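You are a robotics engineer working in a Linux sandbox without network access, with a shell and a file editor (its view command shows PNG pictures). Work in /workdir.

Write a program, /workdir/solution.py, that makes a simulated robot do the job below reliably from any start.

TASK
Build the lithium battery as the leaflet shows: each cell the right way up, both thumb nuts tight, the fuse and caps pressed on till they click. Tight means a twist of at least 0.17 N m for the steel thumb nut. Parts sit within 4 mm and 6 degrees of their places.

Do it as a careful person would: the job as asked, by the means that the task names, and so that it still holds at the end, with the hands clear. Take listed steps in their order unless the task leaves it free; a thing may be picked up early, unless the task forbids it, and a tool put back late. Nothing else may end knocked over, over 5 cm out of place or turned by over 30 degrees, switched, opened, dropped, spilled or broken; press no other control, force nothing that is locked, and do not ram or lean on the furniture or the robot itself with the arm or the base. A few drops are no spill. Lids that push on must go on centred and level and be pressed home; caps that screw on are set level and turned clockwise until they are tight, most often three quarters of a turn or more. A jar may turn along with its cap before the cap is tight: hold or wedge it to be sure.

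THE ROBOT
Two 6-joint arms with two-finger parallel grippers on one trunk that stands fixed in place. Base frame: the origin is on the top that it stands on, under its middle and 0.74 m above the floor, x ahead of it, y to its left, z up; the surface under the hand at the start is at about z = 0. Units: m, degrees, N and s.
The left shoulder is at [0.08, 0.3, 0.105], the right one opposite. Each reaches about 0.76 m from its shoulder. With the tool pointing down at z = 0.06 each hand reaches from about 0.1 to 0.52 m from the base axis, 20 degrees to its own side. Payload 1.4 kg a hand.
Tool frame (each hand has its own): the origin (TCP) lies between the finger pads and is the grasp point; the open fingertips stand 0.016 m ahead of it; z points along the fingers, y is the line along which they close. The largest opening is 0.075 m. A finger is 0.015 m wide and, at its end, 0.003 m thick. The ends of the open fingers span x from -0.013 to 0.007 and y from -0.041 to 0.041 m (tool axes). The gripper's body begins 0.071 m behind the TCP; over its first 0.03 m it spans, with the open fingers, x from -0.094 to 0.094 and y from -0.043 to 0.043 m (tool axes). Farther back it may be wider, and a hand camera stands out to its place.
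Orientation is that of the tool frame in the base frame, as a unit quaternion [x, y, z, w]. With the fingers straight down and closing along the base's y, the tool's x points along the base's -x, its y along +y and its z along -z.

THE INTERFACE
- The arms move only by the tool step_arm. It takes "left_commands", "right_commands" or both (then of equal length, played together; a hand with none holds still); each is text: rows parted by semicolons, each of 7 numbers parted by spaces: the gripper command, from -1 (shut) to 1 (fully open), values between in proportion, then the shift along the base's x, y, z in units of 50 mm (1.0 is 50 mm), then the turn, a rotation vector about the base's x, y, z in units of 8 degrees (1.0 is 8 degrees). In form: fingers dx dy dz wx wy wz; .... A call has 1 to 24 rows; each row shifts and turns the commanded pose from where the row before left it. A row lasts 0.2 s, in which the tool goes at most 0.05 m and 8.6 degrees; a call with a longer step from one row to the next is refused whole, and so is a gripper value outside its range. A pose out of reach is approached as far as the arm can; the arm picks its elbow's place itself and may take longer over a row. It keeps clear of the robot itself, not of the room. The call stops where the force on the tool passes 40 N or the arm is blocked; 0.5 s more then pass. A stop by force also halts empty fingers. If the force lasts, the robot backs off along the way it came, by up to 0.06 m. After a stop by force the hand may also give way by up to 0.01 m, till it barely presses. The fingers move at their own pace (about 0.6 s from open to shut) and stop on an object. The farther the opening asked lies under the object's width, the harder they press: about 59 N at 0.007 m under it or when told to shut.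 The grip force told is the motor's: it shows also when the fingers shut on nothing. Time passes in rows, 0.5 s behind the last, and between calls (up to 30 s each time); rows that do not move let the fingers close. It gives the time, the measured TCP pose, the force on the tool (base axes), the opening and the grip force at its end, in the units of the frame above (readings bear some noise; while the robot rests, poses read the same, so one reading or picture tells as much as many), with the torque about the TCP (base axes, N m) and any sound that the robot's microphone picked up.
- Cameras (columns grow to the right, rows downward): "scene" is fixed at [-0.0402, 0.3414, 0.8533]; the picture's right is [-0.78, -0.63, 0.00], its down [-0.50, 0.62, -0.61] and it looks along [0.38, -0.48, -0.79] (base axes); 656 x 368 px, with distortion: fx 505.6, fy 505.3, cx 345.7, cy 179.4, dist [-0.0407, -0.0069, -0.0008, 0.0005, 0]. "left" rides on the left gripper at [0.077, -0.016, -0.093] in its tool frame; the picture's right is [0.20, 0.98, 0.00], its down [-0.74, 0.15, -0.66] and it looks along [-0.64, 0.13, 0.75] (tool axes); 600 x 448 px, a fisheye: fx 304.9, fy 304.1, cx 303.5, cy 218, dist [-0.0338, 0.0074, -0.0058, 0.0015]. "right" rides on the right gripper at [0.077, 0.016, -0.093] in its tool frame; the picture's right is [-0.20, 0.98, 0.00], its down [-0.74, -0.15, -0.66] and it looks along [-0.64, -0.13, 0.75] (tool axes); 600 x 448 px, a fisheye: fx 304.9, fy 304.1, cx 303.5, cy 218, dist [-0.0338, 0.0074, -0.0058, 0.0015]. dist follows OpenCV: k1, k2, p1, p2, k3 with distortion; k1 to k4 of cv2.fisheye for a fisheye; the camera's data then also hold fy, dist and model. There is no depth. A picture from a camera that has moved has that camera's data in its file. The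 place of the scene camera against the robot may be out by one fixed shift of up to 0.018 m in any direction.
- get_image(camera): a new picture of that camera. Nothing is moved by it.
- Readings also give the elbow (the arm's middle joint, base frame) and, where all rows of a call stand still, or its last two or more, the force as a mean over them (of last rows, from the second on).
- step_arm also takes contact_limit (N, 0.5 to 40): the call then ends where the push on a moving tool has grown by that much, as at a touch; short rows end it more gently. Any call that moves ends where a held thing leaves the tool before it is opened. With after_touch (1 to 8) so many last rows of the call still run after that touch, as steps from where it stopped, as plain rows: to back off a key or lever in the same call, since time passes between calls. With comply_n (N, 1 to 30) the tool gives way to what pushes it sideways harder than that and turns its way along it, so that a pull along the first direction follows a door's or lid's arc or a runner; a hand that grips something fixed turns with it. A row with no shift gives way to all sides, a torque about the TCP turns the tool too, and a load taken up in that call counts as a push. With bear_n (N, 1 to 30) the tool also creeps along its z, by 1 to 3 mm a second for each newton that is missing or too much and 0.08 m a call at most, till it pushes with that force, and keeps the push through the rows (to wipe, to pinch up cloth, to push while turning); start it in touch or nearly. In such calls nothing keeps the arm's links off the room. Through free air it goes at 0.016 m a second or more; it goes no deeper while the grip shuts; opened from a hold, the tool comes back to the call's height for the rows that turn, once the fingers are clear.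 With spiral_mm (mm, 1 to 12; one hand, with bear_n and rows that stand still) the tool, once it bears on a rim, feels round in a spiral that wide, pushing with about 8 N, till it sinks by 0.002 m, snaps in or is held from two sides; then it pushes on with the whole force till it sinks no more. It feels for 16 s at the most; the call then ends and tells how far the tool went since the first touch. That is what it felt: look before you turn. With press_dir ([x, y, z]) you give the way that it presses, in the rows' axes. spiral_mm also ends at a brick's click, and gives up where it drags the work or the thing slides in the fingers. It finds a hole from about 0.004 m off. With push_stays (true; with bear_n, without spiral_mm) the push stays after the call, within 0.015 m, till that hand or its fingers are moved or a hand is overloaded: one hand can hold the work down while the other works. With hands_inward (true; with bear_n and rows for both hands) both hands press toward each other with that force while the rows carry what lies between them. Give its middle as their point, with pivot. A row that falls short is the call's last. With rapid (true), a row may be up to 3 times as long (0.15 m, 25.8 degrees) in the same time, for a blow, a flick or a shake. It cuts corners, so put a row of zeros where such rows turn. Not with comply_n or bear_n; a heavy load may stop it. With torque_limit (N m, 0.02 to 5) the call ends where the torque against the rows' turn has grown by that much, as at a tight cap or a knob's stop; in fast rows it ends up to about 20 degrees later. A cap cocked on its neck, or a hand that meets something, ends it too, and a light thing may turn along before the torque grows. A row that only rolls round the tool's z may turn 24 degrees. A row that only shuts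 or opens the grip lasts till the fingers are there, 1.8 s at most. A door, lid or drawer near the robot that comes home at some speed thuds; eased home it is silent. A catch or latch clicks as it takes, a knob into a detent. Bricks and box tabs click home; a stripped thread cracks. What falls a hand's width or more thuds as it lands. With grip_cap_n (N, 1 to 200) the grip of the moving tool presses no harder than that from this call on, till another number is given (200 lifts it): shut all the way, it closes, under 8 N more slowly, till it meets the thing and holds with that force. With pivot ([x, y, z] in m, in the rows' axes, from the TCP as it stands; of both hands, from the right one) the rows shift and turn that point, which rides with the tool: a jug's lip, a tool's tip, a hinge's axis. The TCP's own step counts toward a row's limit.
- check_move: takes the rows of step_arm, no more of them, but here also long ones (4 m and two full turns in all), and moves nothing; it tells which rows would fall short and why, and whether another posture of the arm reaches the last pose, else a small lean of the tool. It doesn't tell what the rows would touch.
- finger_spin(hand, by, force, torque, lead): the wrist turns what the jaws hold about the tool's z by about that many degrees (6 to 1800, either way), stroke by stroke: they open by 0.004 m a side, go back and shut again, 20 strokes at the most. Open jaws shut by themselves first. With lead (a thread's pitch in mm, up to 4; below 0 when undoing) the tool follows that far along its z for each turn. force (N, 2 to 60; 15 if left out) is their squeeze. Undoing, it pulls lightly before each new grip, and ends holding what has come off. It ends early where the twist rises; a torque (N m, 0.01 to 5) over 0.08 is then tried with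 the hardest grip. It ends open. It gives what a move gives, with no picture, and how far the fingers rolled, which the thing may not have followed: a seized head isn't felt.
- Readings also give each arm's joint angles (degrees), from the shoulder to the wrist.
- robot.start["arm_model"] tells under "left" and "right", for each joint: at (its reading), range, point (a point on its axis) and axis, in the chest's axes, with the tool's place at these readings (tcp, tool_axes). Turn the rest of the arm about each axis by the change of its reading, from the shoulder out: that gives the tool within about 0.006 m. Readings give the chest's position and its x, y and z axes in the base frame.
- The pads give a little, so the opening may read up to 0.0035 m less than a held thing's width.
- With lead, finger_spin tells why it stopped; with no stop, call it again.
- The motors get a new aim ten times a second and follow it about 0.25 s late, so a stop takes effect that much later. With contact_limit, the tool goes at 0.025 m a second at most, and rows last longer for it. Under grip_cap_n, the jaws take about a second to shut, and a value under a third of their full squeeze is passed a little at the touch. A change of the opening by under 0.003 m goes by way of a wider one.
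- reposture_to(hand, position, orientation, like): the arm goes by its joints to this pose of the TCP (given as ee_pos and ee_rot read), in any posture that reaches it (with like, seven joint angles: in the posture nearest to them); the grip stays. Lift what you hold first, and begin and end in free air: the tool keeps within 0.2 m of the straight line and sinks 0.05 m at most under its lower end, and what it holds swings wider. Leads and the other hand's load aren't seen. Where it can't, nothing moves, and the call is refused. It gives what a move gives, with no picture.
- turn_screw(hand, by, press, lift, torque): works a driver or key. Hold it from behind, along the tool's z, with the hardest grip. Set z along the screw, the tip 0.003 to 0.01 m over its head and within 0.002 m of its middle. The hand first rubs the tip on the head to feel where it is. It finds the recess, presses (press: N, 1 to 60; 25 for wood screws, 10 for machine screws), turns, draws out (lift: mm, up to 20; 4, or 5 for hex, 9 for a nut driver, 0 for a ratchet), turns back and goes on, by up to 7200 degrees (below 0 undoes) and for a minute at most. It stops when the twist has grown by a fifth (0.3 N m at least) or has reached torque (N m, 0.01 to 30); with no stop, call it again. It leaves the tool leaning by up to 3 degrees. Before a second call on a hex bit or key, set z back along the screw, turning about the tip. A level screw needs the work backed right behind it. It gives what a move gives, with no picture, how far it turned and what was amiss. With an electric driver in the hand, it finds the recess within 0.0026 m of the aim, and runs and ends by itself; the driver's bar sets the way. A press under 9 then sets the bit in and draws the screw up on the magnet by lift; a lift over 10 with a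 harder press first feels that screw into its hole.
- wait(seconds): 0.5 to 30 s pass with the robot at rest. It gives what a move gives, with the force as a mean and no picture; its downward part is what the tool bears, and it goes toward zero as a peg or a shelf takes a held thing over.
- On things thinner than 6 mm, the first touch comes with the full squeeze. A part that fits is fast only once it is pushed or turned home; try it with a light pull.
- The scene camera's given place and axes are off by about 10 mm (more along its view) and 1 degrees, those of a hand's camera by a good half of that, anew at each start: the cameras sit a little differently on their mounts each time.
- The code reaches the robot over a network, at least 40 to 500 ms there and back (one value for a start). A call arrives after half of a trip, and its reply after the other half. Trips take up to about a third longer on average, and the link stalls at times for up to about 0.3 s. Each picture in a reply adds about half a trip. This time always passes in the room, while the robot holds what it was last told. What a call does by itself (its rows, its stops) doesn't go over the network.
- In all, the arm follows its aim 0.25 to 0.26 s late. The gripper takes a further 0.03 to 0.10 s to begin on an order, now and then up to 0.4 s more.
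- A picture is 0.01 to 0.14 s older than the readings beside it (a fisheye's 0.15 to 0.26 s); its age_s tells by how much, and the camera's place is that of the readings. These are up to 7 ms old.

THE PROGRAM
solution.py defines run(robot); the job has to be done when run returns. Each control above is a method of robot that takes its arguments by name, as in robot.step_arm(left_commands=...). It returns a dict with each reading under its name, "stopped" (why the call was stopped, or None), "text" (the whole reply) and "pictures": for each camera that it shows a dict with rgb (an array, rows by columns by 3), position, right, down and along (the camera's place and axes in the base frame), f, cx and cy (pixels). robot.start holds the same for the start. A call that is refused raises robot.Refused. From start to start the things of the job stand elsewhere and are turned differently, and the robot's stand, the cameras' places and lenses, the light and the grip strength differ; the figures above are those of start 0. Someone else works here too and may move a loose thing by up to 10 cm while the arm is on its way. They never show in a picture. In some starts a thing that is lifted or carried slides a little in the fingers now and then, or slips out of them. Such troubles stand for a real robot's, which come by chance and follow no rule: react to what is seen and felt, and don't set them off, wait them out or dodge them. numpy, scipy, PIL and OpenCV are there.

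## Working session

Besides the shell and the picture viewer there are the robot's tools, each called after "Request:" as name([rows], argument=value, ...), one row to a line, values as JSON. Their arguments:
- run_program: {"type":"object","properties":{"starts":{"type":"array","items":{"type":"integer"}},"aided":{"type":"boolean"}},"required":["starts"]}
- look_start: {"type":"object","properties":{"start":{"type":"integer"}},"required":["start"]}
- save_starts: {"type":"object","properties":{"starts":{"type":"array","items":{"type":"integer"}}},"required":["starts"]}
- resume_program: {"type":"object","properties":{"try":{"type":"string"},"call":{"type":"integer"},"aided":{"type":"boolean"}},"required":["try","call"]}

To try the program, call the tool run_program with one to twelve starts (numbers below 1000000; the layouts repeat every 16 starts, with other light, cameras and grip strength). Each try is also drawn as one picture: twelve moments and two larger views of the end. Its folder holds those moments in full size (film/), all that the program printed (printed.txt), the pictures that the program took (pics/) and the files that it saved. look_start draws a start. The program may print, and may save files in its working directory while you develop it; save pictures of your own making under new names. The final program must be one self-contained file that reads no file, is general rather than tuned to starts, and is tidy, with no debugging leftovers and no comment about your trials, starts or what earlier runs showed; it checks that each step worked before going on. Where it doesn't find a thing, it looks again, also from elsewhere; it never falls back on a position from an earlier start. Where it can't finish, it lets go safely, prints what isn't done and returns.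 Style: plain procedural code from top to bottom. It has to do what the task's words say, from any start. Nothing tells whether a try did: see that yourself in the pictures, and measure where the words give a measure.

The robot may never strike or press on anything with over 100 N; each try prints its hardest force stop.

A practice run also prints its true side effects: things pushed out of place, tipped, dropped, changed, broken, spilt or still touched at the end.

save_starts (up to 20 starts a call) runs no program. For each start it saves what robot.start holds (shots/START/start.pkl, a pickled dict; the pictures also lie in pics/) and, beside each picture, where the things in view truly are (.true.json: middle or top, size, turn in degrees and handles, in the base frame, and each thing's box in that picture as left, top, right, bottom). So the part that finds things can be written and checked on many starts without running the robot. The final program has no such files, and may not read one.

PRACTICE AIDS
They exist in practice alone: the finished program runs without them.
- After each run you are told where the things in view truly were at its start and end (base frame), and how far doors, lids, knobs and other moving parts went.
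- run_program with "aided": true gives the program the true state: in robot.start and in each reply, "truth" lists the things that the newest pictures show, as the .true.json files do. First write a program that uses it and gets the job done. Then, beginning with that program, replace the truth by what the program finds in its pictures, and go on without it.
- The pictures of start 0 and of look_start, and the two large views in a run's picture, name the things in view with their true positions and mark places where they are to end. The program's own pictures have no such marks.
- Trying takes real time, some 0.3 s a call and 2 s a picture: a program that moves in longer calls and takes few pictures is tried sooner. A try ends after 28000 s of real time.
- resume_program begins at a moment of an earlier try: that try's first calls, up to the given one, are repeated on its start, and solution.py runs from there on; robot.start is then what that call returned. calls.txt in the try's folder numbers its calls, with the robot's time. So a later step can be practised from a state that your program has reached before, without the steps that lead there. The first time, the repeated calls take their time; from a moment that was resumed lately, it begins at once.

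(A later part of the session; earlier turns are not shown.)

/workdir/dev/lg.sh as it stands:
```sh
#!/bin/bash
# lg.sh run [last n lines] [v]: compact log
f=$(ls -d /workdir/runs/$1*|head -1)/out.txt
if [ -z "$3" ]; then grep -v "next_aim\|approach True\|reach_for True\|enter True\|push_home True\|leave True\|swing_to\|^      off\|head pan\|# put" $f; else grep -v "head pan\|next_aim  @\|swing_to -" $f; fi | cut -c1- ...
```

Request:
run_program(starts=[126,127,128,129,130,131,132,133,134,135,136,137])

```text
start 126: the program ran to its end; ended at 2047 s after 817 calls; force stops 0; side effects: none; picture: runs/049_start126/film.png
truly, at the start (base frame, m): 
truly, at the end (base frame, m): black cell holder middle [0.356, -0.121, 0.057], turned -82.0 degrees; lithium cell middle [0.337, -0.142, 0.041], turned -136.0 degrees; lithium cell middle [0.385, -0.171, 0.041], turned 37.0 degrees; lithium cell middle [0.342, -0.177, 0.041], turned 85.0 degrees; lithium cell middle [0.326, -0.071, 0.041], turned -71.0 degrees; lithium cell middle [0.331, -0.106, 0.041], turned -174.0 degrees; orange cell frame middle [0.356, -0.121, 0.08], turned 98.0 degrees; wide copper link middle [0.356, -0.12, 0.084], turned -81.0 degrees; red terminal link middle [0.348, -0.066, 0.095], turned -82.0 degrees; black terminal link middle [0.364, -0.174, 0.095], turned -82.0 degrees; grey battery cover middle [0.357, -0.121, 0.1], turned -82.0 degrees; steel thumb nut middle [0.343, -0.036, 0.108], turned -119.0 degrees; steel thumb nut middle [0.368, -0.206, 0.108], turned 150.0 degrees; yellow block fuse middle [0.337, -0.124, 0.113], turned -82.0 degrees; red terminal cap middle [0.337, -0.068, 0.111], turned 37.0 degrees; black terminal cap middle [0.352,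 -0.176, 0.11], turned -159.0 degrees
  free_hand None @814
  free_hand None @815
The battery is built.
# end call 817 pic 248 t 2619 cpu 270

start 127: the program ran to its end; ended at 1902 s after 832 calls; force stops 0; side effects: none; picture: runs/049_start127/film.png
truly, at the start (base frame, m): 
truly, at the end (base frame, m): black cell holder middle [0.365, -0.348, 0.057], turned -90.0 degrees; lithium cell middle [0.343, -0.295, 0.041], turned 155.0 degrees; lithium cell middle [0.343, -0.367, 0.041], turned 45.0 degrees; lithium cell middle [0.343, -0.331, 0.041], turned 99.0 degrees; lithium cell middle [0.387, -0.402, 0.041], turned -19.0 degrees; lithium cell middle [0.387, -0.366, 0.041], turned 175.0 degrees; lithium cell middle [0.387, -0.294, 0.041], turned 170.0 degrees; lithium cell middle [0.387, -0.33, 0.041], turned -97.0 degrees; lithium cell middle [0.343, -0.402, 0.041], turned 160.0 degrees; orange cell frame middle [0.365, -0.348, 0.08], turned -90.0 degrees; wide copper link middle [0.365, -0.347, 0.085], turned -90.0 degrees; red terminal link middle [0.364, -0.295, 0.095], turned -90.0 degrees; black terminal link middle [0.364, -0.403, 0.095], turned -90.0 degrees; grey battery cover middle [0.366, -0.349, 0.1], turned -90.0 degrees; steel thumb nut middle [0.365, -0.262, 0.108], turned -80.0 degrees; steel thumb nut middle [0.365, -0.434, 0.108], turned -21.0 degrees
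  free_hand None @830
  free_hand None @831
Not done: caps
# end call 832 pic 263 t 2338 cpu 176

start 128: the program ran to its end; ended at 1820 s after 869 calls; force stops 0; side effects: none; picture: runs/049_start128/film.png
truly, at the start (base frame, m): 
truly, at the end (base frame, m): black cell holder middle [0.357, -0.093, 0.057], turned -90.0 degrees; lithium cell middle [0.335, -0.111, 0.041], turned -105.0 degrees; lithium cell middle [0.335, -0.039, 0.041], turned 64.0 degrees; lithium cell middle [0.335, -0.147, 0.041], turned -2.0 degrees; lithium cell middle [0.379, -0.038, 0.041], turned -150.0 degrees; lithium cell middle [0.335, -0.074, 0.041], turned -72.0 degrees; orange cell frame middle [0.357, -0.093, 0.08], turned -90.0 degrees; red terminal link middle [0.356, -0.04, 0.095], turned -90.0 degrees; black terminal link middle [0.357, -0.147, 0.095], turned -90.0 degrees; grey battery cover middle [0.357, -0.093, 0.1], turned -90.0 degrees; steel thumb nut middle [0.358, -0.179, 0.108], turned -169.0 degrees; steel thumb nut middle [0.357, -0.007, 0.108], turned 85.0 degrees; yellow block fuse middle [0.337, -0.093, 0.113], turned -90.0 degrees; red terminal cap middle [0.344, -0.04, 0.111], turned -18.0 degrees; black terminal cap middle [0.345, -0.147, 0.11], turned 125.0 degrees; battery leaflet middle [0.635, -0.15, 0.133], turned -92.0 degrees
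  free_hand None @866
  free_hand None @867
The battery is built.
# end call 869 pic 260 t 2275 cpu 184

start 129: the program ran to its end; ended at 2303 s after 1003 calls; force stops 0; side effects: none; picture: runs/049_start129/film.png
truly, at the start (base frame, m): 
truly, at the end (base frame, m): black cell holder middle [0.413, -0.251, 0.057], turned -26.0 degrees; lithium cell middle [0.374, -0.207, 0.041], turned -150.0 degrees; lithium cell middle [0.439, -0.239, 0.041], turned 104.0 degrees; lithium cell middle [0.471, -0.254, 0.041], turned -127.0 degrees; lithium cell middle [0.355, -0.247, 0.041], turned -165.0 degrees; lithium cell middle [0.42, -0.278, 0.041], turned -152.0 degrees; lithium cell middle [0.406, -0.223, 0.041], turned -157.0 degrees; lithium cell middle [0.387, -0.263, 0.041], turned -71.0 degrees; orange cell frame middle [0.412, -0.251, 0.08], turned -26.0 degrees; grey battery cover middle [0.413, -0.251, 0.1], turned -26.0 degrees; steel thumb nut middle [0.491, -0.288, 0.108], turned 96.0 degrees; steel thumb nut middle [0.336, -0.213, 0.108], turned 76.0 degrees; yellow block fuse middle [0.404, -0.269, 0.113], turned -26.0 degrees; red terminal cap middle [0.359, -0.238, 0.111], turned 40.0 degrees; black terminal cap middle [0.456, -0.286, 0.111], turned -150.0 degrees; blue lead middle [0.294, 0.325, 0.007]
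  free_hand None @1000
  free_hand None @1001
The battery is built.
# end call 1003 pic 291 t 2670 cpu 261

start 130: the program ran to its end; ended at 2174 s after 859 calls; force stops 0; side effects: none; picture: runs/049_start130/film.png
truly, at the start (base frame, m): 
truly, at the end (base frame, m): black cell holder middle [0.348, -0.317, 0.057], turned -88.0 degrees; lithium cell middle [0.324, -0.264, 0.041], turned -62.0 degrees; lithium cell middle [0.327, -0.336, 0.041], turned 169.0 degrees; lithium cell middle [0.327, -0.372, 0.041], turned -97.0 degrees; lithium cell middle [0.372, -0.37, 0.041], turned 13.0 degrees; lithium cell middle [0.369, -0.263, 0.041], turned -27.0 degrees; lithium cell middle [0.37, -0.334, 0.041], turned 13.0 degrees; lithium cell middle [0.37, -0.299, 0.041], turned 78.0 degrees; lithium cell middle [0.325, -0.3, 0.041], turned 59.0 degrees; orange cell frame middle [0.347, -0.317, 0.08], turned -88.0 degrees; wide copper link middle [0.348, -0.318, 0.084], turned -88.0 degrees; red terminal link middle [0.345, -0.264, 0.095], turned -88.0 degrees; black terminal link middle [0.35, -0.372, 0.095], turned -88.0 degrees; grey battery cover middle [0.349, -0.317, 0.1], turned -89.0 degrees; steel thumb nut middle [0.351, -0.403, 0.108], turned -115.0 degrees; steel thumb nut middle [0.346, -0.231, 0.108], turned -40.0 degrees
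  free_hand None @857
  free_hand None @858
The battery is built.
# end call 859 pic 262 t 2417 cpu 169

start 131: the program ran to its end; ended at 2412 s after 943 calls; force stops 0; side effects: none; picture: runs/049_start131/film.png
truly, at the start (base frame, m): 
truly, at the end (base frame, m): black cell holder middle [0.375, -0.118, 0.057], turned 85.0 degrees; lithium cell middle [0.354, -0.098, 0.041], turned -1.0 degrees; lithium cell middle [0.356, -0.062, 0.041], turned -101.0 degrees; lithium cell middle [0.348, -0.169, 0.041], turned 108.0 degrees; lithium cell middle [0.351, -0.133, 0.041], turned 12.0 degrees; orange cell frame middle [0.375, -0.118, 0.08], turned -95.0 degrees; wide copper link middle [0.375, -0.119, 0.084], turned 85.0 degrees; red terminal link middle [0.369, -0.172, 0.095], turned 85.0 degrees; grey battery cover middle [0.375, -0.118, 0.1], turned 85.0 degrees; steel thumb nut middle [0.368, -0.203, 0.108], turned -121.0 degrees; steel thumb nut middle [0.381, -0.032, 0.108], turned 179.0 degrees; yellow block fuse middle [0.395, -0.12, 0.112], turned -95.0 degrees; red terminal cap middle [0.381, -0.173, 0.111], turned -101.0 degrees; black terminal cap middle [0.391, -0.066, 0.11], turned 80.0 degrees; blue lead middle [0.294, 0.425, 0.007]; orange lead middle [0.331, 0.404, 0.012]
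  free_hand None @940
  free_hand None @941
The battery is built.
# end call 943 pic 276 t 2768 cpu 258

start 132: the program ran to its end; ended at 1976 s after 835 calls; force stops 0; side effects: none; picture: runs/049_start132/film.png
truly, at the start (base frame, m): black cell holder middle [0.36, -0.051, 0.057], turned -103.0 degrees; lithium cell middle [0.244, 0.105, 0.035], turned -90.0 degrees; lithium cell middle [0.341, 0.147, 0.035], turned -92.0 degrees; lithium cell middle [0.224, 0.175, 0.035], turned -92.0 degrees; lithium cell middle [0.396, 0.167, 0.035], turned -106.0 degrees; lithium cell middle [0.344, 0.237, 0.035], turned -69.0 degrees; lithium cell middle [0.408, 0.11, 0.035], turned -93.0 degrees; lithium cell middle [0.287, 0.211, 0.035], turned -73.0 degrees; lithium cell middle [0.312, 0.094, 0.035], turned -86.0 degrees; orange cell frame middle [0.234, -0.278, 0.005], turned 23.0 degrees; wide copper link middle [0.482, 0.141, 0.009], turned -2.0 degrees; red terminal link middle [0.521, 0.219, 0.019], turned -121.0 degrees; black terminal link middle [0.489, -0.166, 0.019], turned 91.0 degrees; grey battery cover middle [0.462, -0.307, 0.016], turned -102.0 degrees; steel thumb nut middle [0.19, -0.048, 0.009], turned -63.0 degrees; steel thumb nut middle [0.256, 0.045, 0.009], turned -75.0 degrees
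truly, at the end (base frame, m): black cell holder middle [0.359, -0.051, 0.057], turned -104.0 degrees; lithium cell middle [0.333, -0.064, 0.041], turned -74.0 degrees; lithium cell middle [0.351, 0.007, 0.041], turned 89.0 degrees; lithium cell middle [0.325, -0.098, 0.041], turned 178.0 degrees; lithium cell middle [0.368, -0.108, 0.041], turned -116.0 degrees; lithium cell middle [0.342, -0.029, 0.041], turned 156.0 degrees; orange cell frame middle [0.359, -0.051, 0.08], turned -104.0 degrees; red terminal link middle [0.373, 0.001, 0.095], turned -104.0 degrees; black terminal link middle [0.346, -0.104, 0.095], turned -104.0 degrees; grey battery cover middle [0.36, -0.053, 0.1], turned -104.0 degrees; steel thumb nut middle [0.339, -0.135, 0.108], turned 80.0 degrees; steel thumb nut middle [0.38, 0.032, 0.108], turned 111.0 degrees; yellow block fuse middle [0.341, -0.048, 0.113], turned -104.0 degrees; red terminal cap middle [0.362, 0.004, 0.111], turned -87.0 degrees; black terminal cap middle [0.335, -0.101, 0.11], turned -95.0 degrees; orange lead middle [0.331, 0.454, 0.012]
  free_hand None @833
  free_hand None @834
The battery is built.
# end call 835 pic 254 t 2346 cpu 164

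start 133: the program ran to its end; ended at 2223 s after 980 calls; force stops 0; side effects: none; picture: runs/049_start133/film.png
truly, at the start (base frame, m): black cell holder middle [0.343, -0.243, 0.057], turned 92.0 degrees; lithium cell middle [0.225, -0.058, 0.035], turned -112.0 degrees; lithium cell middle [0.327, -0.106, 0.035], turned -76.0 degrees; lithium cell middle [0.186, 0.003, 0.035], turned -74.0 degrees; lithium cell middle [0.368, 0.029, 0.035], turned -50.0 degrees; lithium cell middle [0.421, 0.091, 0.035], turned 91.0 degrees; lithium cell middle [0.413, -0.038, 0.035], turned -86.0 degrees; lithium cell middle [0.199, 0.085, 0.035], turned -71.0 degrees; lithium cell middle [0.288, -0.026, 0.035], turned -80.0 degrees; orange cell frame middle [0.195, -0.482, 0.005], turned -13.0 degrees; wide copper link middle [0.487, -0.001, 0.009], turned -147.0 degrees; red terminal link middle [0.46, -0.163, 0.019], turned -129.0 degrees; black terminal link middle [0.491, -0.306, 0.019], turned 138.0 degrees; grey battery cover middle [0.444, -0.472, 0.016], turned -101.0 degrees; steel thumb nut middle [0.186, -0.135, 0.009], turned -102.0 degrees; steel thumb nut middle [0.23, -0.169, 0.009], turned -81.0 degrees
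truly, at the end (base frame, m): black cell holder middle [0.341, -0.245, 0.057], turned 92.0 degrees; lithium cell middle [0.318, -0.228, 0.041], turned -7.0 degrees; lithium cell middle [0.364, -0.298, 0.041], turned -31.0 degrees; lithium cell middle [0.318, -0.192, 0.041], turned 32.0 degrees; lithium cell middle [0.362, -0.19, 0.041], turned 130.0 degrees; lithium cell middle [0.321, -0.3, 0.041], turned -32.0 degrees; lithium cell middle [0.363, -0.227, 0.041], turned 79.0 degrees; lithium cell middle [0.319, -0.263, 0.041], turned 5.0 degrees; lithium cell middle [0.364, -0.262, 0.041], turned 177.0 degrees; orange cell frame middle [0.341, -0.245, 0.08], turned -89.0 degrees; wide copper link middle [0.34, -0.244, 0.084], turned 91.0 degrees; red terminal link middle [0.342, -0.299, 0.095], turned 91.0 degrees; black terminal link middle [0.34, -0.192, 0.095], turned 91.0 degrees; grey battery cover middle [0.341, -0.246, 0.1], turned 91.0 degrees; steel thumb nut middle [0.339, -0.159, 0.108], turned 7.0 degrees; steel thumb nut middle [0.344, -0.331, 0.108], turned 77.0 degrees
  free_hand None @977
  free_hand None @978
The battery is built.
# end call 980 pic 296 t 2708 cpu 253

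start 134: the program ran to its end; ended at 3370 s after 1509 calls; force stops 0; side effects: bat cover is still touched; picture: runs/049_start134/film.png
truly, at the start (base frame, m): 
truly, at the end (base frame, m): black cell holder middle [0.39, -0.134, 0.057], turned -83.0 degrees; lithium cell middle [0.361, -0.082, 0.041], turned -161.0 degrees; lithium cell middle [0.413, -0.15, 0.041], turned -68.0 degrees; lithium cell middle [0.418, -0.184, 0.041], turned -165.0 degrees; lithium cell middle [0.375, -0.191, 0.041], turned 141.0 degrees; lithium cell middle [0.37, -0.154, 0.041], turned -143.0 degrees; lithium cell middle [0.405, -0.078, 0.041], turned -110.0 degrees; lithium cell middle [0.365, -0.118, 0.041], turned 46.0 degrees; lithium cell middle [0.409, -0.114, 0.041], turned 42.0 degrees; orange cell frame middle [0.471, -0.091, 0.053], turned 0.0 degrees; wide copper link middle [0.384, -0.135, 0.085], turned 99.0 degrees; red terminal link middle [0.388, -0.085, 0.095], turned -80.0 degrees; black terminal link middle [0.409, -0.182, 0.095], turned -85.0 degrees; grey battery cover middle [0.236, 0.133, 0.157], turned -177.0 degrees; steel thumb nut middle [0.276, 0.023, 0.009], turned -89.0 degrees; steel thumb nut middle [0.222, -0.066, 0.009], turned -78.0 degrees
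# put cover call 1505 pic 579 t 3758 cpu 757
  approach False @1505
  approach False @1508
):
           ~~~~~~~~^^^^^^^^^^^^^^^^^^^
  File "solution.py", line 2379, in build_in
    mark('begin '+kind);LIMIT[0]=CALLS[0]+900;return _bi(robot,kind,seat)

start 135: the program ran to its end; ended at 1913 s after 850 calls; force stops 0; side effects: none; picture: runs/049_start135/film.png
truly, at the start (base frame, m): 
truly, at the end (base frame, m): black cell holder middle [0.354, -0.239, 0.057], turned -78.0 degrees; lithium cell middle [0.335, -0.26, 0.041], turned -40.0 degrees; lithium cell middle [0.32, -0.191, 0.041], turned -140.0 degrees; lithium cell middle [0.328, -0.226, 0.041], turned 170.0 degrees; lithium cell middle [0.364, -0.181, 0.041], turned -123.0 degrees; lithium cell middle [0.343, -0.297, 0.041], turned -137.0 degrees; orange cell frame middle [0.354, -0.239, 0.08], turned -78.0 degrees; red terminal link middle [0.344, -0.187, 0.095], turned -78.0 degrees; grey battery cover middle [0.354, -0.239, 0.1], turned -79.0 degrees; steel thumb nut middle [0.371, -0.323, 0.108], turned -144.0 degrees; steel thumb nut middle [0.336, -0.155, 0.108], turned -4.0 degrees; yellow block fuse middle [0.334, -0.243, 0.113], turned -79.0 degrees; red terminal cap middle [0.332, -0.19, 0.11], turned -64.0 degrees; black terminal cap middle [0.352, -0.295, 0.111], turned -64.0 degrees; blue lead middle [0.294, 0.325, 0.007]; orange lead middle [0.331, 0.304, 0.012]
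  free_hand None @848
  free_hand None @849
The battery is built.
# end call 850 pic 255 t 2336 cpu 179

start 136: the program ran to its end; ended at 2144 s after 947 calls; force stops 0; side effects: none; picture: runs/049_start136/film.png
truly, at the start (base frame, m): 
truly, at the end (base frame, m): black cell holder middle [0.342, -0.228, 0.057], turned -94.0 degrees; lithium cell middle [0.318, -0.245, 0.041], turned 128.0 degrees; lithium cell middle [0.368, -0.176, 0.041], turned -112.0 degrees; lithium cell middle [0.316, -0.28, 0.041], turned -148.0 degrees; lithium cell middle [0.365, -0.212, 0.041], turned -81.0 degrees; lithium cell middle [0.324, -0.174, 0.041], turned -131.0 degrees; lithium cell middle [0.363, -0.248, 0.041], turned -82.0 degrees; lithium cell middle [0.321, -0.208, 0.041], turned -80.0 degrees; lithium cell middle [0.36, -0.283, 0.041], turned 29.0 degrees; orange cell frame middle [0.342, -0.228, 0.08], turned 86.0 degrees; wide copper link middle [0.341, -0.228, 0.084], turned 86.0 degrees; black terminal link middle [0.337, -0.282, 0.095], turned -94.0 degrees; grey battery cover middle [0.342, -0.228, 0.1], turned -94.0 degrees; steel thumb nut middle [0.348, -0.143, 0.108], turned -133.0 degrees; steel thumb nut middle [0.336, -0.314, 0.108], turned 102.0 degrees; yellow block fuse middle [0.322, -0.227, 0.113], turned -95.0 degrees
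  free_hand None @944
  free_hand None @945
The battery is built.
# end call 947 pic 313 t 2820 cpu 237

start 137: the program ran to its end; ended at 847 s after 402 calls; force stops 1, the hardest at 42 N; side effects: none; picture: runs/049_start137/film.png
truly, at the start (base frame, m): 
truly, at the end (base frame, m): black cell holder middle [0.368, -0.333, 0.057], turned -97.0 degrees; lithium cell middle [0.344, -0.349, 0.041], turned 69.0 degrees; lithium cell middle [0.352, -0.277, 0.041], turned -121.0 degrees; lithium cell middle [0.34, -0.384, 0.041], turned 174.0 degrees; lithium cell middle [0.383, -0.389, 0.041], turned 91.0 degrees; lithium cell middle [0.397, -0.282, 0.041], turned 7.0 degrees; lithium cell middle [0.387, -0.354, 0.041], turned 166.0 degrees; lithium cell middle [0.348, -0.313, 0.041], turned 0.0 degrees; lithium cell middle [0.391, -0.318, 0.041], turned 166.0 degrees; orange cell frame middle [0.092, -0.483, 0.005], turned -124.0 degrees; wide copper link middle [0.494, -0.264, 0.009], turned 6.0 degrees; red terminal link middle [0.187, -0.165, 0.019], turned 131.0 degrees; black terminal link middle [0.375, -0.498, 0.019], turned -15.0 degrees; grey battery cover middle [0.471, -0.554, 0.016], turned -84.0 degrees; steel thumb nut middle [0.28, -0.206, 0.009], turned -97.0 degrees; steel thumb nut middle [0.266, -0.264, 0.009], turned -93.0 degrees
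  set_down True @400
  free_hand None @401
Not done: frame, links, cover, nuts, fuse, caps
# end call 402 pic 144 t 1253 cpu 187
```

```bash
cd /workdir; W=150 dev/lg.sh 049_start127 32; echo ======; W=150 dev/lg.sh 049_start137 40
```

```text
    height_over -0.1 [-0.2 -0.  -0.2 -0.3 -0.2  0.3] @588
# fasten call 592 pic 232 t 1569 cpu 142
  run_nut True right 4.2 range 240 @635
  run_nut True right 9.0 range 240 @700
  run_nut True right -0.6 range 240 @705
  STOP@733 stopped in row 18 (right hand): the held thing left the tool; the commanded pose is now the measured one
  run_nut True right 5.0 range 240 @733
  tighten True @741
  tighten True @761
# begin fuse call 764 pic 240 t 2149 cpu 146
  pick True fuse right c1.01 tilt-0 w15.8 [-0.3  0.1  0.1  0.   0.2 -0.1] @775
  gauge True [ 0.1  0.2 29.1] @782
    height_over 8.6 [ 0.  -2.9  8.5 -0.4 -0.  -0.3] @795
    height_over 5.7 [-0.6 -0.1  5.6 -0.1 -0.1 -0. ] @803
  TEXT@804 heard: snap
    height_over 0.8 [-0.6 -0.1  0.7 -0.3  0.4 -0.1] @805
# begin red cap call 809 pic 258 t 2278 cpu 152
  STOP@823 stopped in row 12 (right hand): the held thing left the tool; the commanded pose is now the measured one
  pick False red cap right c1.22 tilt20 w0.0  @823
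  forget red cap(263,-359 lean0) free_hand @823
  free_hand None @824
  adopt red cap(302,-297 lean90) @827
  adopt red cap(302,-298 lean90) @829
  search True @829
  plan_rescue red cap(302,-298 lean90) None @829
  plan_rescue red cap(302,-298 lean90) None @829
  make_way None @829
A red cap could not be put in.
  free_hand None @830
  free_hand None @831
Not done: caps
# end call 832 pic 263 t 2338 cpu 176
======
    height_over 0.7 [-1.1  0.1  0.6 -0.1  0.4  0. ] @220
# begin minus cell call 224 pic 84 t 606 cpu 63
  pick True minus cell right c1.19 tilt-0 w31.1 [-1.1  0.2 -0.2 -0.1 -0.6 -0. ] @235
    height_over 12.7 [ 0.4 -0.7 12.6 -0.  -0.4 -0.2] @245
    height_over 0.0 [ 0.4 -0.6 -0.1  0.3 -0.2 -0.2] @247
# begin plus cell call 251 pic 94 t 707 cpu 84
  pick True plus cell right c1.22 tilt-0 w30.8 [-0.2  0.2 -0.9 -0.  -0.2 -0. ] @263
    height_over 13.1 [ 0.4 -0.6 13.  -0.3 -0.3  0.1] @273
    height_over 1.5 [ 0.6  0.2  1.3  0.5 -0.7  0.2] @275
# begin frame call 279 pic 104 t 850 cpu 109
  pick True frame right c1.43 tilt-8 w11.4 [  4.8   0.4   1.9   0.8 -22.8   0.6] @292
  approach False @296
  approach False @303
  approach False @310
  approach False @317
    SLID [ -0.2  -2.5   0.3 -25.9   2.3   0.2] z38 @324
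    SLID [ -0.1  -2.6   1.3 -22.8   0.7  -0.4] z20 @326
  set_down True @332
  free_hand None @333
  search True @335
  pick True frame right c1.29 tilt-16 w11.5 [  6.5   0.9   4.7   3.3 -27.5  -0.2] @349
  approach False @353
  approach False @360
  approach False @367
  approach False @374
  set_down False @382
  set_down False @383
  STOP@388 stopped in row 3 (right hand): the arm was blocked (forearm on something outside); the commanded pose is now the measured one
  TEXT@388 the right forearm leant on something, up to 31 N
  set_down False @388
  free_hand None @389
A frame could not be put in.
  free_hand None @390
    SLID [ 0.5  5.7  0.4  4.1  0.4 -1.7] z39 @393
    SLID [-0.3 12.   1.5  5.4 -0.1  0.6] z33 @395
  STOP@396 stopped in row 2 (right hand): the force on the tool passed its limit at 42 N (the readings are from after the stop); the commanded pose is
  set_down True @400
  free_hand None @401
Not done: frame, links, cover, nuts, fuse, caps
# end call 402 pic 144 t 1253 cpu 187
```

```bash
cd /workdir; n=$(grep -n "# begin frame" runs/049_start134/out.txt | head -1 | cut -d: -f1); tail -n +$n runs/049_start134/out.txt | grep -v "head pan\|next_aim  @" | cut -c1-130 | head -150
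```

```text
# begin frame call 337 pic 132 t 1280 cpu 219
  reach_for True @346
  pick True frame right c1.61 tilt-0 w11.5 [ 2.2  0.3 -0.7 -0.   0.1  0.3] @349
  set_down True @359
  reach_for True @366
  pick True frame right c1.61 tilt-8 w11.7 [ 0.1  0.2 -0.8  0.2 -0.2  0.1] @369
# put frame call 369 pic 143 t 1366 cpu 243
      off [ 1.1 -0.9 79.6 -0.1 -1.   0.6] F [-1.8 -1.2 -2.1] @371
      off [-0.5  1.5 42.4 -0.1 -0.5 -0.3] F [2.1 1.6 0.5] @373
  approach True @373
      off [ 0.3  2.  39.2  0.2 -0.  -0.2] F [-0.2  1.  -0.8] @376
      off [-0.5  2.  38.9  0.2  0.3 -0.2] F [ 0.4  0.6 -1.1] @378
      off [ 1.  -0.2 39.  -0.4  0.1 -0.1] F [-0.4  1.1 -0.7] @380
      off [-0.3  0.6 29.4 -0.5  0.1 -0.1] F [ 0.2  0.2 -0.9] @382
    height_over 30.0 [-0.3  0.6 29.4 -0.5  0.1 -0.1] @382
  enter True @382
      off [ 1.2  1.2 -0.1  0.   0.1  0.1] F [-0.4 -0.2  1.9] @384
    height_over -0.0 [ 1.2  1.2 -0.1  0.   0.1  0.1] @384
  push_home True @384
  leave True @388
# begin wide link call 388 pic 151 t 1406 cpu 245
  reach_for True @396
  pick True wide link left c0.92 tilt-8 w15.3 [-0.3  0.2  1.1  0.   0.1  0.1] @399
  set_down True @408
  reach_for True @417
  pick True wide link right c0.84 tilt-0 w15.3 [ 1.5  0.2 -3.1 -0.1 -0.2  0.1] @420
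# put wide link call 420 pic 162 t 1456 cpu 250
      off [ 2.6  0.7 71.8 -0.5 -1.2  0.4] F [ 1.1  1.3 -0.5] @423
  gauge True [ 1.   0.2 20. ] @427
      off [ 2.  -1.2 19.5 -0.   0.   0.2] F [-1.  -1.3 -1.5] @429
  approach True @429
      off [ 0.4  1.1  8.4 -0.   0.1 -0.1] F [ 1.1  0.  -0.7] @432
      off [ 0.6 -1.3  9.2 -0.4  0.  -0.1] F [ 1.2  0.  -1.1] @434
      off [ 0.5 -1.1  9.3 -0.2  0.1 -0.1] F [-0.4  0.  -1.2] @436
      off [ 1.2 -1.   9.8 -0.1 -0.1  0.3] F [ 0.1  0.2 -1.7] @438
      off [ 2.8  0.8  8.7  0.2 -0.1 -0. ] F [-0.4 -0.1  1.4] @440
    height_over 8.9 [ 2.8  0.8  8.7  0.2 -0.1 -0. ] @440
    next_aim [-1.  0.] @440
      off [ 0.8  0.8 13.   0.2  0.1 -0. ] F [-0.5 -0.1 -2.5] @442
      off [ 0.3  0.6 11.5  0.3 -0.  -0.1] F [ 0.2  1.2 -0.9] @444
      off [ 0.5 -1.3 10.5 -0.1 -0.2 -0.1] F [ 0.  -0.2 -1.7] @446
      off [-2.  -0.5 10.4 -0.2  0.2 -0.1] F [ 0.2 -0.2 -0.8] @448
      off [-2.6  0.3  8.7  0.3  0.5 -0.1] F [0.6 0.6 2.3] @450
    height_over 9.1 [-2.6  0.3  8.7  0.3  0.5 -0.1] @450
    next_aim [ 0.  -0.5] @450
      off [-2.3 -0.9  8.8  0.1  0.5 -0.1] F [ 0.9  0.3 -1.7] @452
      off [ 3.6 -2.6  9.4 -0.2 -0.7  0.1] F [-0.9 -1.  -1.2] @454
      off [ 1.8 -0.3 12.1  0.1  0.1  0. ] F [-0.5 -1.2 -1.3] @456
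      off [ 1.6  0.8 12.2  0.3  0.1 -0. ] F [-0.7  1.3 -1.5] @458
      off [ 1.1 -0.6  0.6 -0.8 -0.3 -0.2] F [-0.2  0.1 -0.4] @460
    height_over 1.1 [ 1.1 -0.6  0.6 -0.8 -0.3 -0.2] @460
  enter True @460
      off [ 0.5  0.2 -0.1  0.   0.4  0.1] F [-0.5 -0.4  5.2] @462
    height_over 0.1 [ 0.5  0.2 -0.1  0.   0.4  0.1] @462
  push_home True @462
  leave True @466
# begin red link call 466 pic 182 t 1567 cpu 261
  reach_for True @476
  pick True red link left c0.92 tilt10 w12.6 [-0.3  0.2  0.2 -0.   0.   0.5] @479
  set_down True @489
  reach_for True @498
  pick True red link right c0.92 tilt-8 w12.8 [ 0.1 -0.6  0.   0.  -0.2 -0. ] @501
# put red link call 501 pic 193 t 1624 cpu 268
      off [-4.9 -4.  74.5  1.7  0.9 -0.1] F [-0.7 -1.1 -1.2] @503
  gauge True [  4.6 -11.9  26.1] @507
      off [-0.3 -0.3 17.  -0.2  0.2  0. ] F [-0.4  0.  -0.7] @509
  approach True @509
      off [-2.7  0.9 10.3  0.   0.2  0.1] F [ 0.4 -0.7 -0.5] @512
      off [-1.8 -0.7 10.3 -0.3  0.  -0.1] F [-1.   0.  -0.5] @514
      off [-2.1  1.1 10.7  0.1  0.  -0. ] F [ 0.7  0.4 -0.2] @516
      off [-2.1  0.   8.9 -0.1  0.1  0. ] F [ 0.2 -0.2 -1.1] @518
      off [ 0.3 -0.8  4.1 -0.7 -0.2 -0.5] F [-0.6  0.3 -0.3] @520
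    height_over 4.5 [ 0.3 -0.8  4.1 -0.7 -0.2 -0.5] @520
  enter True @520
      off [ 0.8 -0.6 -0.1 -0.1 -0.1 -0.1] F [-1.8 -0.2  0.9] @522
    height_over -0.0 [ 0.8 -0.6 -0.1 -0.1 -0.1 -0.1] @522
  push_home True @522
  leave True @526
# begin black link call 526 pic 203 t 1677 cpu 270
  reach_for True @534
  pick True black link right c1.34 tilt-0 w12.3 [-0.1 -0.7 -0.4  0.   0.3 -0.4] @537
# put black link call 537 pic 207 t 1693 cpu 272
      off [-1.2  8.3 81.5  5.  -0.3 -0.1] F [2.  0.  1.1] @539
  gauge True [-8.  -2.9 23.4] @543
      off [-3.3  2.8 21.1  0.5  0.2  0.1] F [-0.1  0.2  0.5] @545
  approach True @545
      off [ 1.   2.1 10.5 -0.1  0.1 -0. ] F [-0.2 -0.1 -0.2] @548
      off [ 1.3  1.7 10.5 -0.2 -0.  -0.1] F [ 0.4  0.3 -1. ] @550
      off [ 0.7  1.3  9.  -0.2  0.1 -0.1] F [ 0.5  0.  -0.6] @552
      off [ 0.5  1.1 11.7 -0.1  0.  -0.4] F [ 0.5  0.3 -0.6] @554
      off [-0.6  2.   8.5  0.3 -0.1 -0. ] F [-1.2 -0.1  2. ] @556
    height_over 8.7 [-0.6  2.   8.5  0.3 -0.1 -0. ] @556
    next_aim [ 0. -1.] @556
      off [-0.9  1.2  8.8  0.1  0.   0.4] F [ 0.2 -0.7 -0.7] @558
      off [-0.7 -1.9 11.4 -0.4  0.1  0.1] F [1.7 0.7 0. ] @560
      off [ 1.1 -0.5  1.3 -0.2  0.  -0.8] F [ 1.  -0.5 -1.3] @562
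    height_over 1.4 [ 1.1 -0.5  1.3 -0.2  0.  -0.8] @562
  enter True @562
      off [ 1.  -0.1 -0.  -0.2  0.  -0.2] F [-1.7  0.2  3.2] @564
    height_over 0.1 [ 1.  -0.1 -0.  -0.2  0.  -0.2] @564
  push_home True @564
  leave False @570
  search False @609
  came_out False @609
# begin cover call 609 pic 237 t 2037 cpu 430
  reach_for True @620
  pick True cover right c1.39 tilt-8 w27.6 [ 2.4  0.3 -0.5 -0.   0.1  0.1] @623
# put cover call 623 pic 241 t 2062 cpu 431
      off [-1.8  3.  57.6  0.3 -0.   0.3] F [-1.1 -0.9 -1.8] @625
  glance False @629
    watch False holds True @629
  approach False @629
      off [ 0.5 -1.6 56.5 -0.9  0.2 -0.2] F [2.3 0.5 0.2] @634
  glance False @638
    watch False holds True @638
  approach False @638
      off [-0.7  0.6 61.2  0.3  0.2 -0.2] F [2.7 1.3 0. ] @643
  glance False @647
    watch False holds True @647
  approach False @647
      off [ 2.  -7.1 57.2 -1.3 -0.2 -0.1] F [ 1.7  0.1 -0.3] @652
  glance False @656
    watch False holds True @656
  approach False @656
  set_down True @669
  free_hand None @670
  search True @672
  reach_for True @680
  pick True cover right c1.45 tilt-0 w22.3 [ 1.1  0.3  0.1 -0.1  0.2  0.2] @683
# put cover call 683 pic 265 t 2192 cpu 457
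      off [-0.8 -0.4 71.7  4.3  1.3  0.1] F [-0.7  0.2 -1.2] @685
  glance True @689
      off [-4.3 52.7 46.4  2.5  1.2 -0. ] F [-0.7 -0.7 -2.6] @689
  approach False @690
      off [-1.1  2.  71.8  4.1  1.8 -0.5] F [ 1.6  0.5 -1. ] @695
  glance False @699
    watch False holds True @699
  approach False @699
      off [-1.4  3.3 76.   5.5  2.  -0.2] F [-1.6 -1.4 -2.4] @704
  glance False @708
    watch False holds True @708
  approach False @708
      off [-0.3  3.  76.2  5.1  2.  -0.2] F [-1.2  0.8 -1.8] @713
  glance False @717
    watch False holds True @717
  approach False @717
  set_down True @730
  free_hand None @731
  search True @733
  reach_for True @741
```

```bash
cd /workdir; export OMP_NUM_THREADS=1; sed -n 562,571p runs/049_start134/calls.txt; R=049 CROP=50,550,0,400 python3 dev/multi.py 3 0.4 134:562,564,568,570,572,576
```

```text
562 1332.2 s get_image
563 1338.3 s step_arm
564 1338.5 s get_image
565 1341.3 s step_arm
566 1342.8 s step_arm
567 1344.2 s step_arm
568 1344.5 s get_image
569 1349.1 s step_arm
570 1349.4 s get_image
571 1352.7 s step_arm
```

View /workdir/v/a.png

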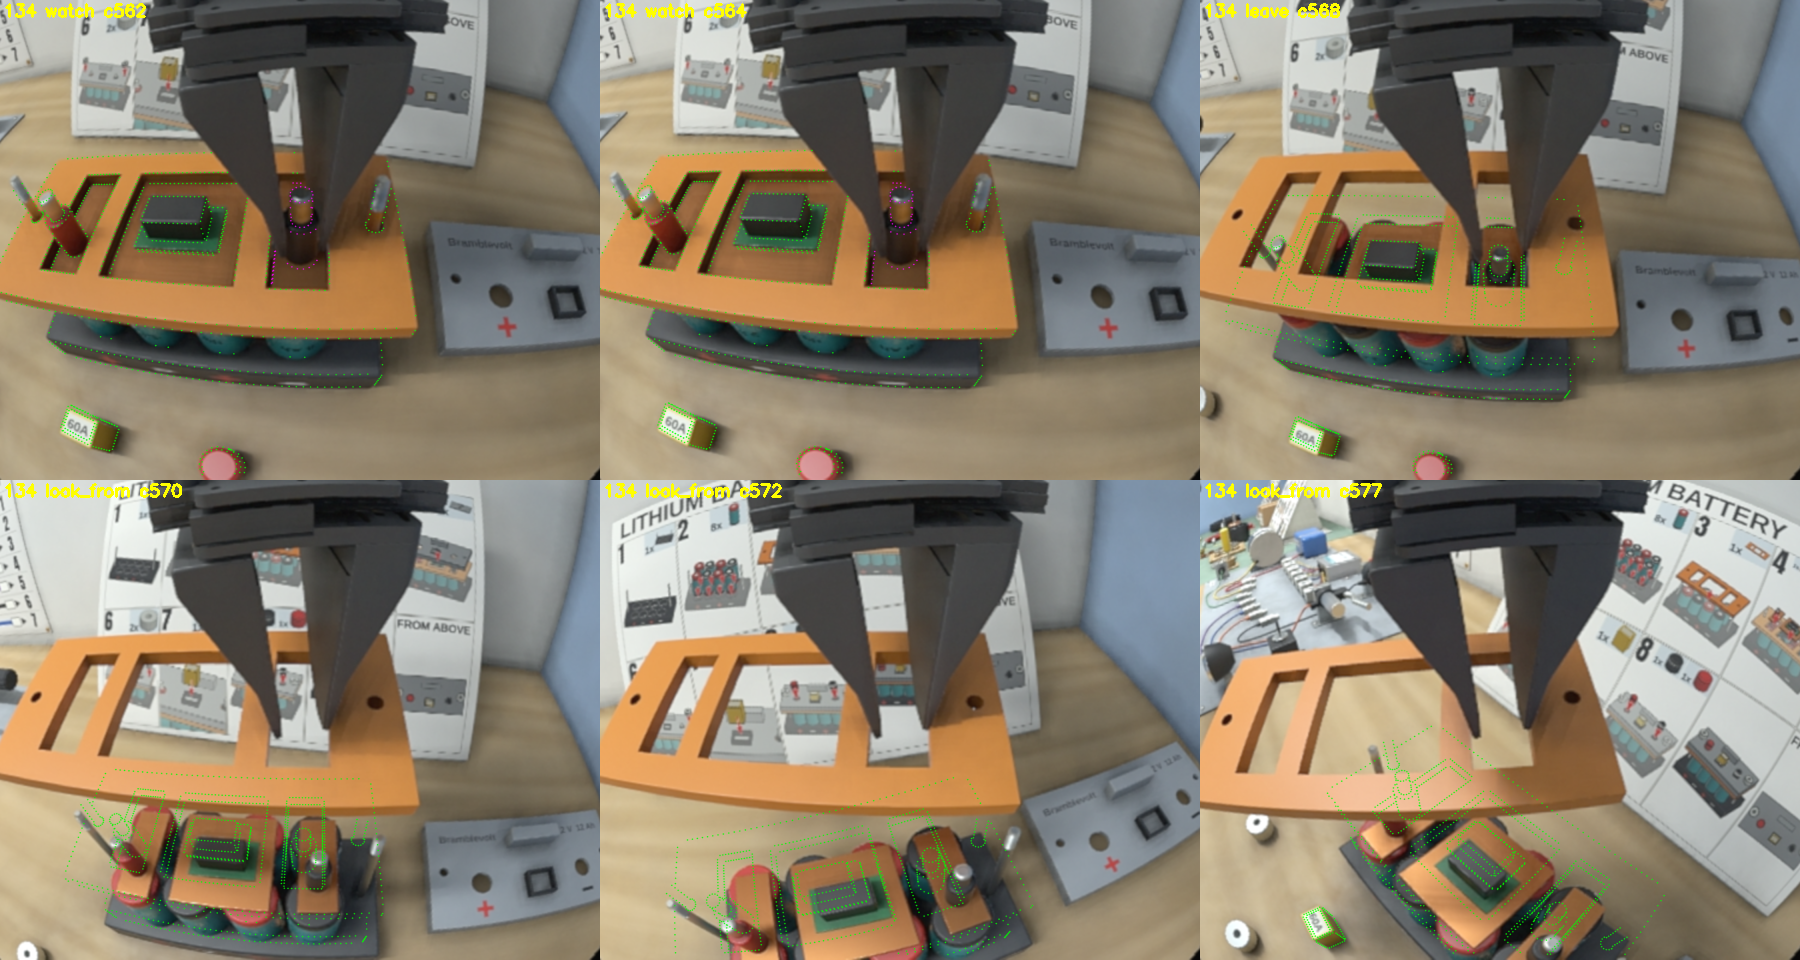

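```bash
cd /workdir; export OMP_NUM_THREADS=1; R=049 CROP=0,600,0,448 python3 dev/multi.py 3 0.35 137:289,292,296,324,326,346,349,353,395; R=049 python3 - <<'E'
import subprocess,shutil
shutil.copy('/workdir/v/a.png','/workdir/v/b.png')
E
R=049 python3 dev/map.py 137:289 137:346; grep "pick True frame" runs/04[5-9]*/out.txt | cut -c6-18,35-120 | grep -v "\] *$" | awk '{print}' | cut -c1-110 | head -70
```

```text
045_start100/rue frame right c1.20 tilt10 w11.4 [ 0.1 -0.  -0.5 -0.1 -0.3 -0.1] @302
045_start101/rue frame right c1.54 tilt-16 w11.2 [-0.8  0.   0.8  0.4  0.  -0.2] @301
045_start90/oue frame right c1.47 tilt-8 w11.7 [ 0.9  0.1  0.8  0.2 -0.   0. ] @425
045_start91/oue frame right c1.62 tilt-8 w11.6 [ 0.4  0.1 -0.4 -0.1  0.1  0.1] @298
045_start92/oue frame right c1.98 tilt-8 w11.7 [ 0.8  0.5  0.4  0.1  0.2 -0.1] @276
045_start93/oue frame right c2.41 tilt-32 w11.6 [1.1 0.1 1.2 0.1 0.5 0. ] @490
045_start94/oue frame right c1.72 tilt20 w11.3 [ 0.4  0.1 -0.8 -0.2  0.3  0. ] @294
045_start94/oue frame left c1.72 tilt20 w11.4 [ 0.5  0.2 -0.7 -0.   0.3  0.3] @336
045_start95/oue frame right c1.48 tilt-8 w11.4 [ 0.3 -0.  -0.3 -0.1  0.   0.1] @320
045_start97/oue frame right c1.91 tilt20 w11.6 [ 1.1  0.1  0.6 -0.3  0.6 -0. ] @326
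045_start98/oue frame right c1.62 tilt10 w15.1 [ 0.6  0.1 -0.  -0.1 -0.   0.3] @293
045_start99/oue frame right c1.49 tilt-0 w15.3 [ 0.7  0.2 -0.5 -0.  -0.2  0.2] @311
045_start99/oue frame right c1.49 tilt-8 w11.5 [-0.9  0.1 -0.9  0.1 -0.2 -0.2] @334
046_start102/rue frame right c1.50 tilt-0 w15.2 [ 0.3  0.2 -0.7  0.1  0.1 -0. ] @451
046_start103/rue frame right c1.66 tilt-24 w11.3 [-2.  -0.  -0.1  0.  -0.4  0.2] @299
046_start104/rue frame right c1.85 tilt-0 w15.8 [ 1.3  0.6  0.9  0.1 -0.4  0.1] @311
046_start105/rue frame right c1.56 tilt-16 w11.5 [  6.1   0.4   2.3   0.8 -28.1   0.2] @294
046_start106/rue frame right c1.56 tilt-16 w11.4 [-0.5 -0.  -0.6  0.1  0.1 -0.1] @347
046_start107/rue frame right c1.57 tilt-16 w11.5 [-0.3  0.   0.3 -0.1  0.1 -0. ] @346
046_start108/rue frame right c1.65 tilt-8 w11.5 [0.1 0.2 0.1 0.  0.1 0. ] @364
046_start109/rue frame right c2.06 tilt-24 w11.3 [-1.3 -0.1 -0.1 -0.1  0.2 -0.1] @366
046_start110/rue frame right c1.35 tilt-16 w11.6 [ 0.2  0.2  0.3 -0.3  0.2 -0.3] @292
046_start111/rue frame right c1.46 tilt-8 w11.5 [0.4 0.  0.4 0.4 0.1 0.1] @357
046_start112/rue frame right c1.72 tilt-24 w11.3 [ 0.3  0.  -0.9  0.   0.  -0. ] @337
046_start113/rue frame right c1.61 tilt20 w11.6 [ 0.4  0.1  0.6 -0.3  0.3  0.3] @319
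047_start114/rue frame right c1.76 tilt-24 w11.2 [-0.1  0.1 -0.9  0.  -0.   0. ] @335
047_start115/rue frame right c1.71 tilt-0 w15.3 [ 0.6  0.4  0.3 -0.   0.1  0.2] @347
047_start115/rue frame right c1.72 tilt-8 w11.3 [ 0.7  0.4 -0.6 -0.2 -0.2  0.1] @368
047_start116/rue frame right c1.17 tilt10 w11.5 [-0.1  0.3 -0.7 -0.1 -0.1  0.1] @358
047_start117/rue frame right c1.60 tilt-16 w10.9 [ 0.8 -0.3  5.7 -1.4  0.3  0.7] @334
047_start118/rue frame right c1.53 tilt-0 w11.5 [-0.4 -0.1 -0.3  0.1 -0.1  0.1] @305
047_start118/rue frame right c1.53 tilt-8 w11.5 [-0.3 -0.2 -0.8 -0.  -0.3 -0.3] @325
047_start119/rue frame right c1.79 tilt-24 w11.3 [ 0.2 -0.2 -0.4 -0.1  0.   0. ] @315
047_start120/rue frame right c1.70 tilt-0 w15.8 [ 1.8  0.8 -0.9 -0.2  0.2 -0.4] @331
047_start121/rue frame right c1.80 tilt-24 w11.2 [  7.7   0.1   2.2  -0.1 -32.2   0.2] @320
047_start122/rue frame right c1.44 tilt-16 w11.4 [ 0.4  0.  -0.9  0.   0.2 -0.1] @386
047_start123/rue frame right c1.65 tilt-16 w11.3 [-0.8 -0.1 -0.9 -0.1 -0.1 -0.1] @298
047_start124/rue frame right c1.98 tilt10 w15.2 [ 0.   0.1  0.9 -0.1  0.2 -0.1] @302
047_start125/rue frame right c2.00 tilt-24 w11.2 [ 0.2 -0.   0.3 -0.1  0.  -0.1] @330
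049_start126/rue frame right c1.86 tilt-24 w11.6 [ 0.4  0.2  0.6 -0.4  0.2  0.4] @303
049_start127/rue frame right c1.55 tilt-8 w11.7 [-0.1  0.1 -0.5 -0.1 -0.1  0.1] @352
049_start128/rue frame right c1.70 tilt-24 w11.4 [-0.7  0.2 -0.7  0.2 -0.1 -0.1] @325
049_start129/rue frame right c1.57 tilt20 w11.6 [ 1.   0.2  0.  -0.1  0.3 -0.1] @383
049_start130/rue frame right c1.73 tilt-24 w11.6 [ 1.2  0.1  0.6 -0.1  0.2 -0.1] @337
049_start131/rue frame right c1.73 tilt-8 w14.7 [-0.   0.1 -0.4 -0.   0.   0.2] @346
049_start131/rue frame right c1.73 tilt-8 w11.7 [-0.7  0.1 -0.9 -0.1  0.1 -0.1] @367
049_start132/rue frame right c1.22 tilt10 w11.6 [-0.3  0.1 -0.2  0.   0.2 -0. ] @301
049_start133/rue frame right c1.42 tilt-0 w15.2 [ 0.5  0.  -0.8  0.2 -0.2  0.2] @420
049_start134/rue frame right c1.61 tilt-0 w11.5 [ 2.2  0.3 -0.7 -0.   0.1  0.3] @349
049_start134/rue frame right c1.61 tilt-8 w11.7 [ 0.1  0.2 -0.8  0.2 -0.2  0.1] @369
049_start135/rue frame right c1.54 tilt-8 w11.7 [ 0.1 -0.  -0.2  0.1 -0.   0.3] @310
049_start136/rue frame right c1.78 tilt-0 w15.6 [ 1.1  1.   0.9 -0.   0.1 -0.1] @272
049_start137/rue frame right c1.43 tilt-8 w11.4 [  4.8   0.4   1.9   0.8 -22.8   0.6] @292
049_start137/rue frame right c1.29 tilt-16 w11.5 [  6.5   0.9   4.7   3.3 -27.5  -0.2] @349
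```

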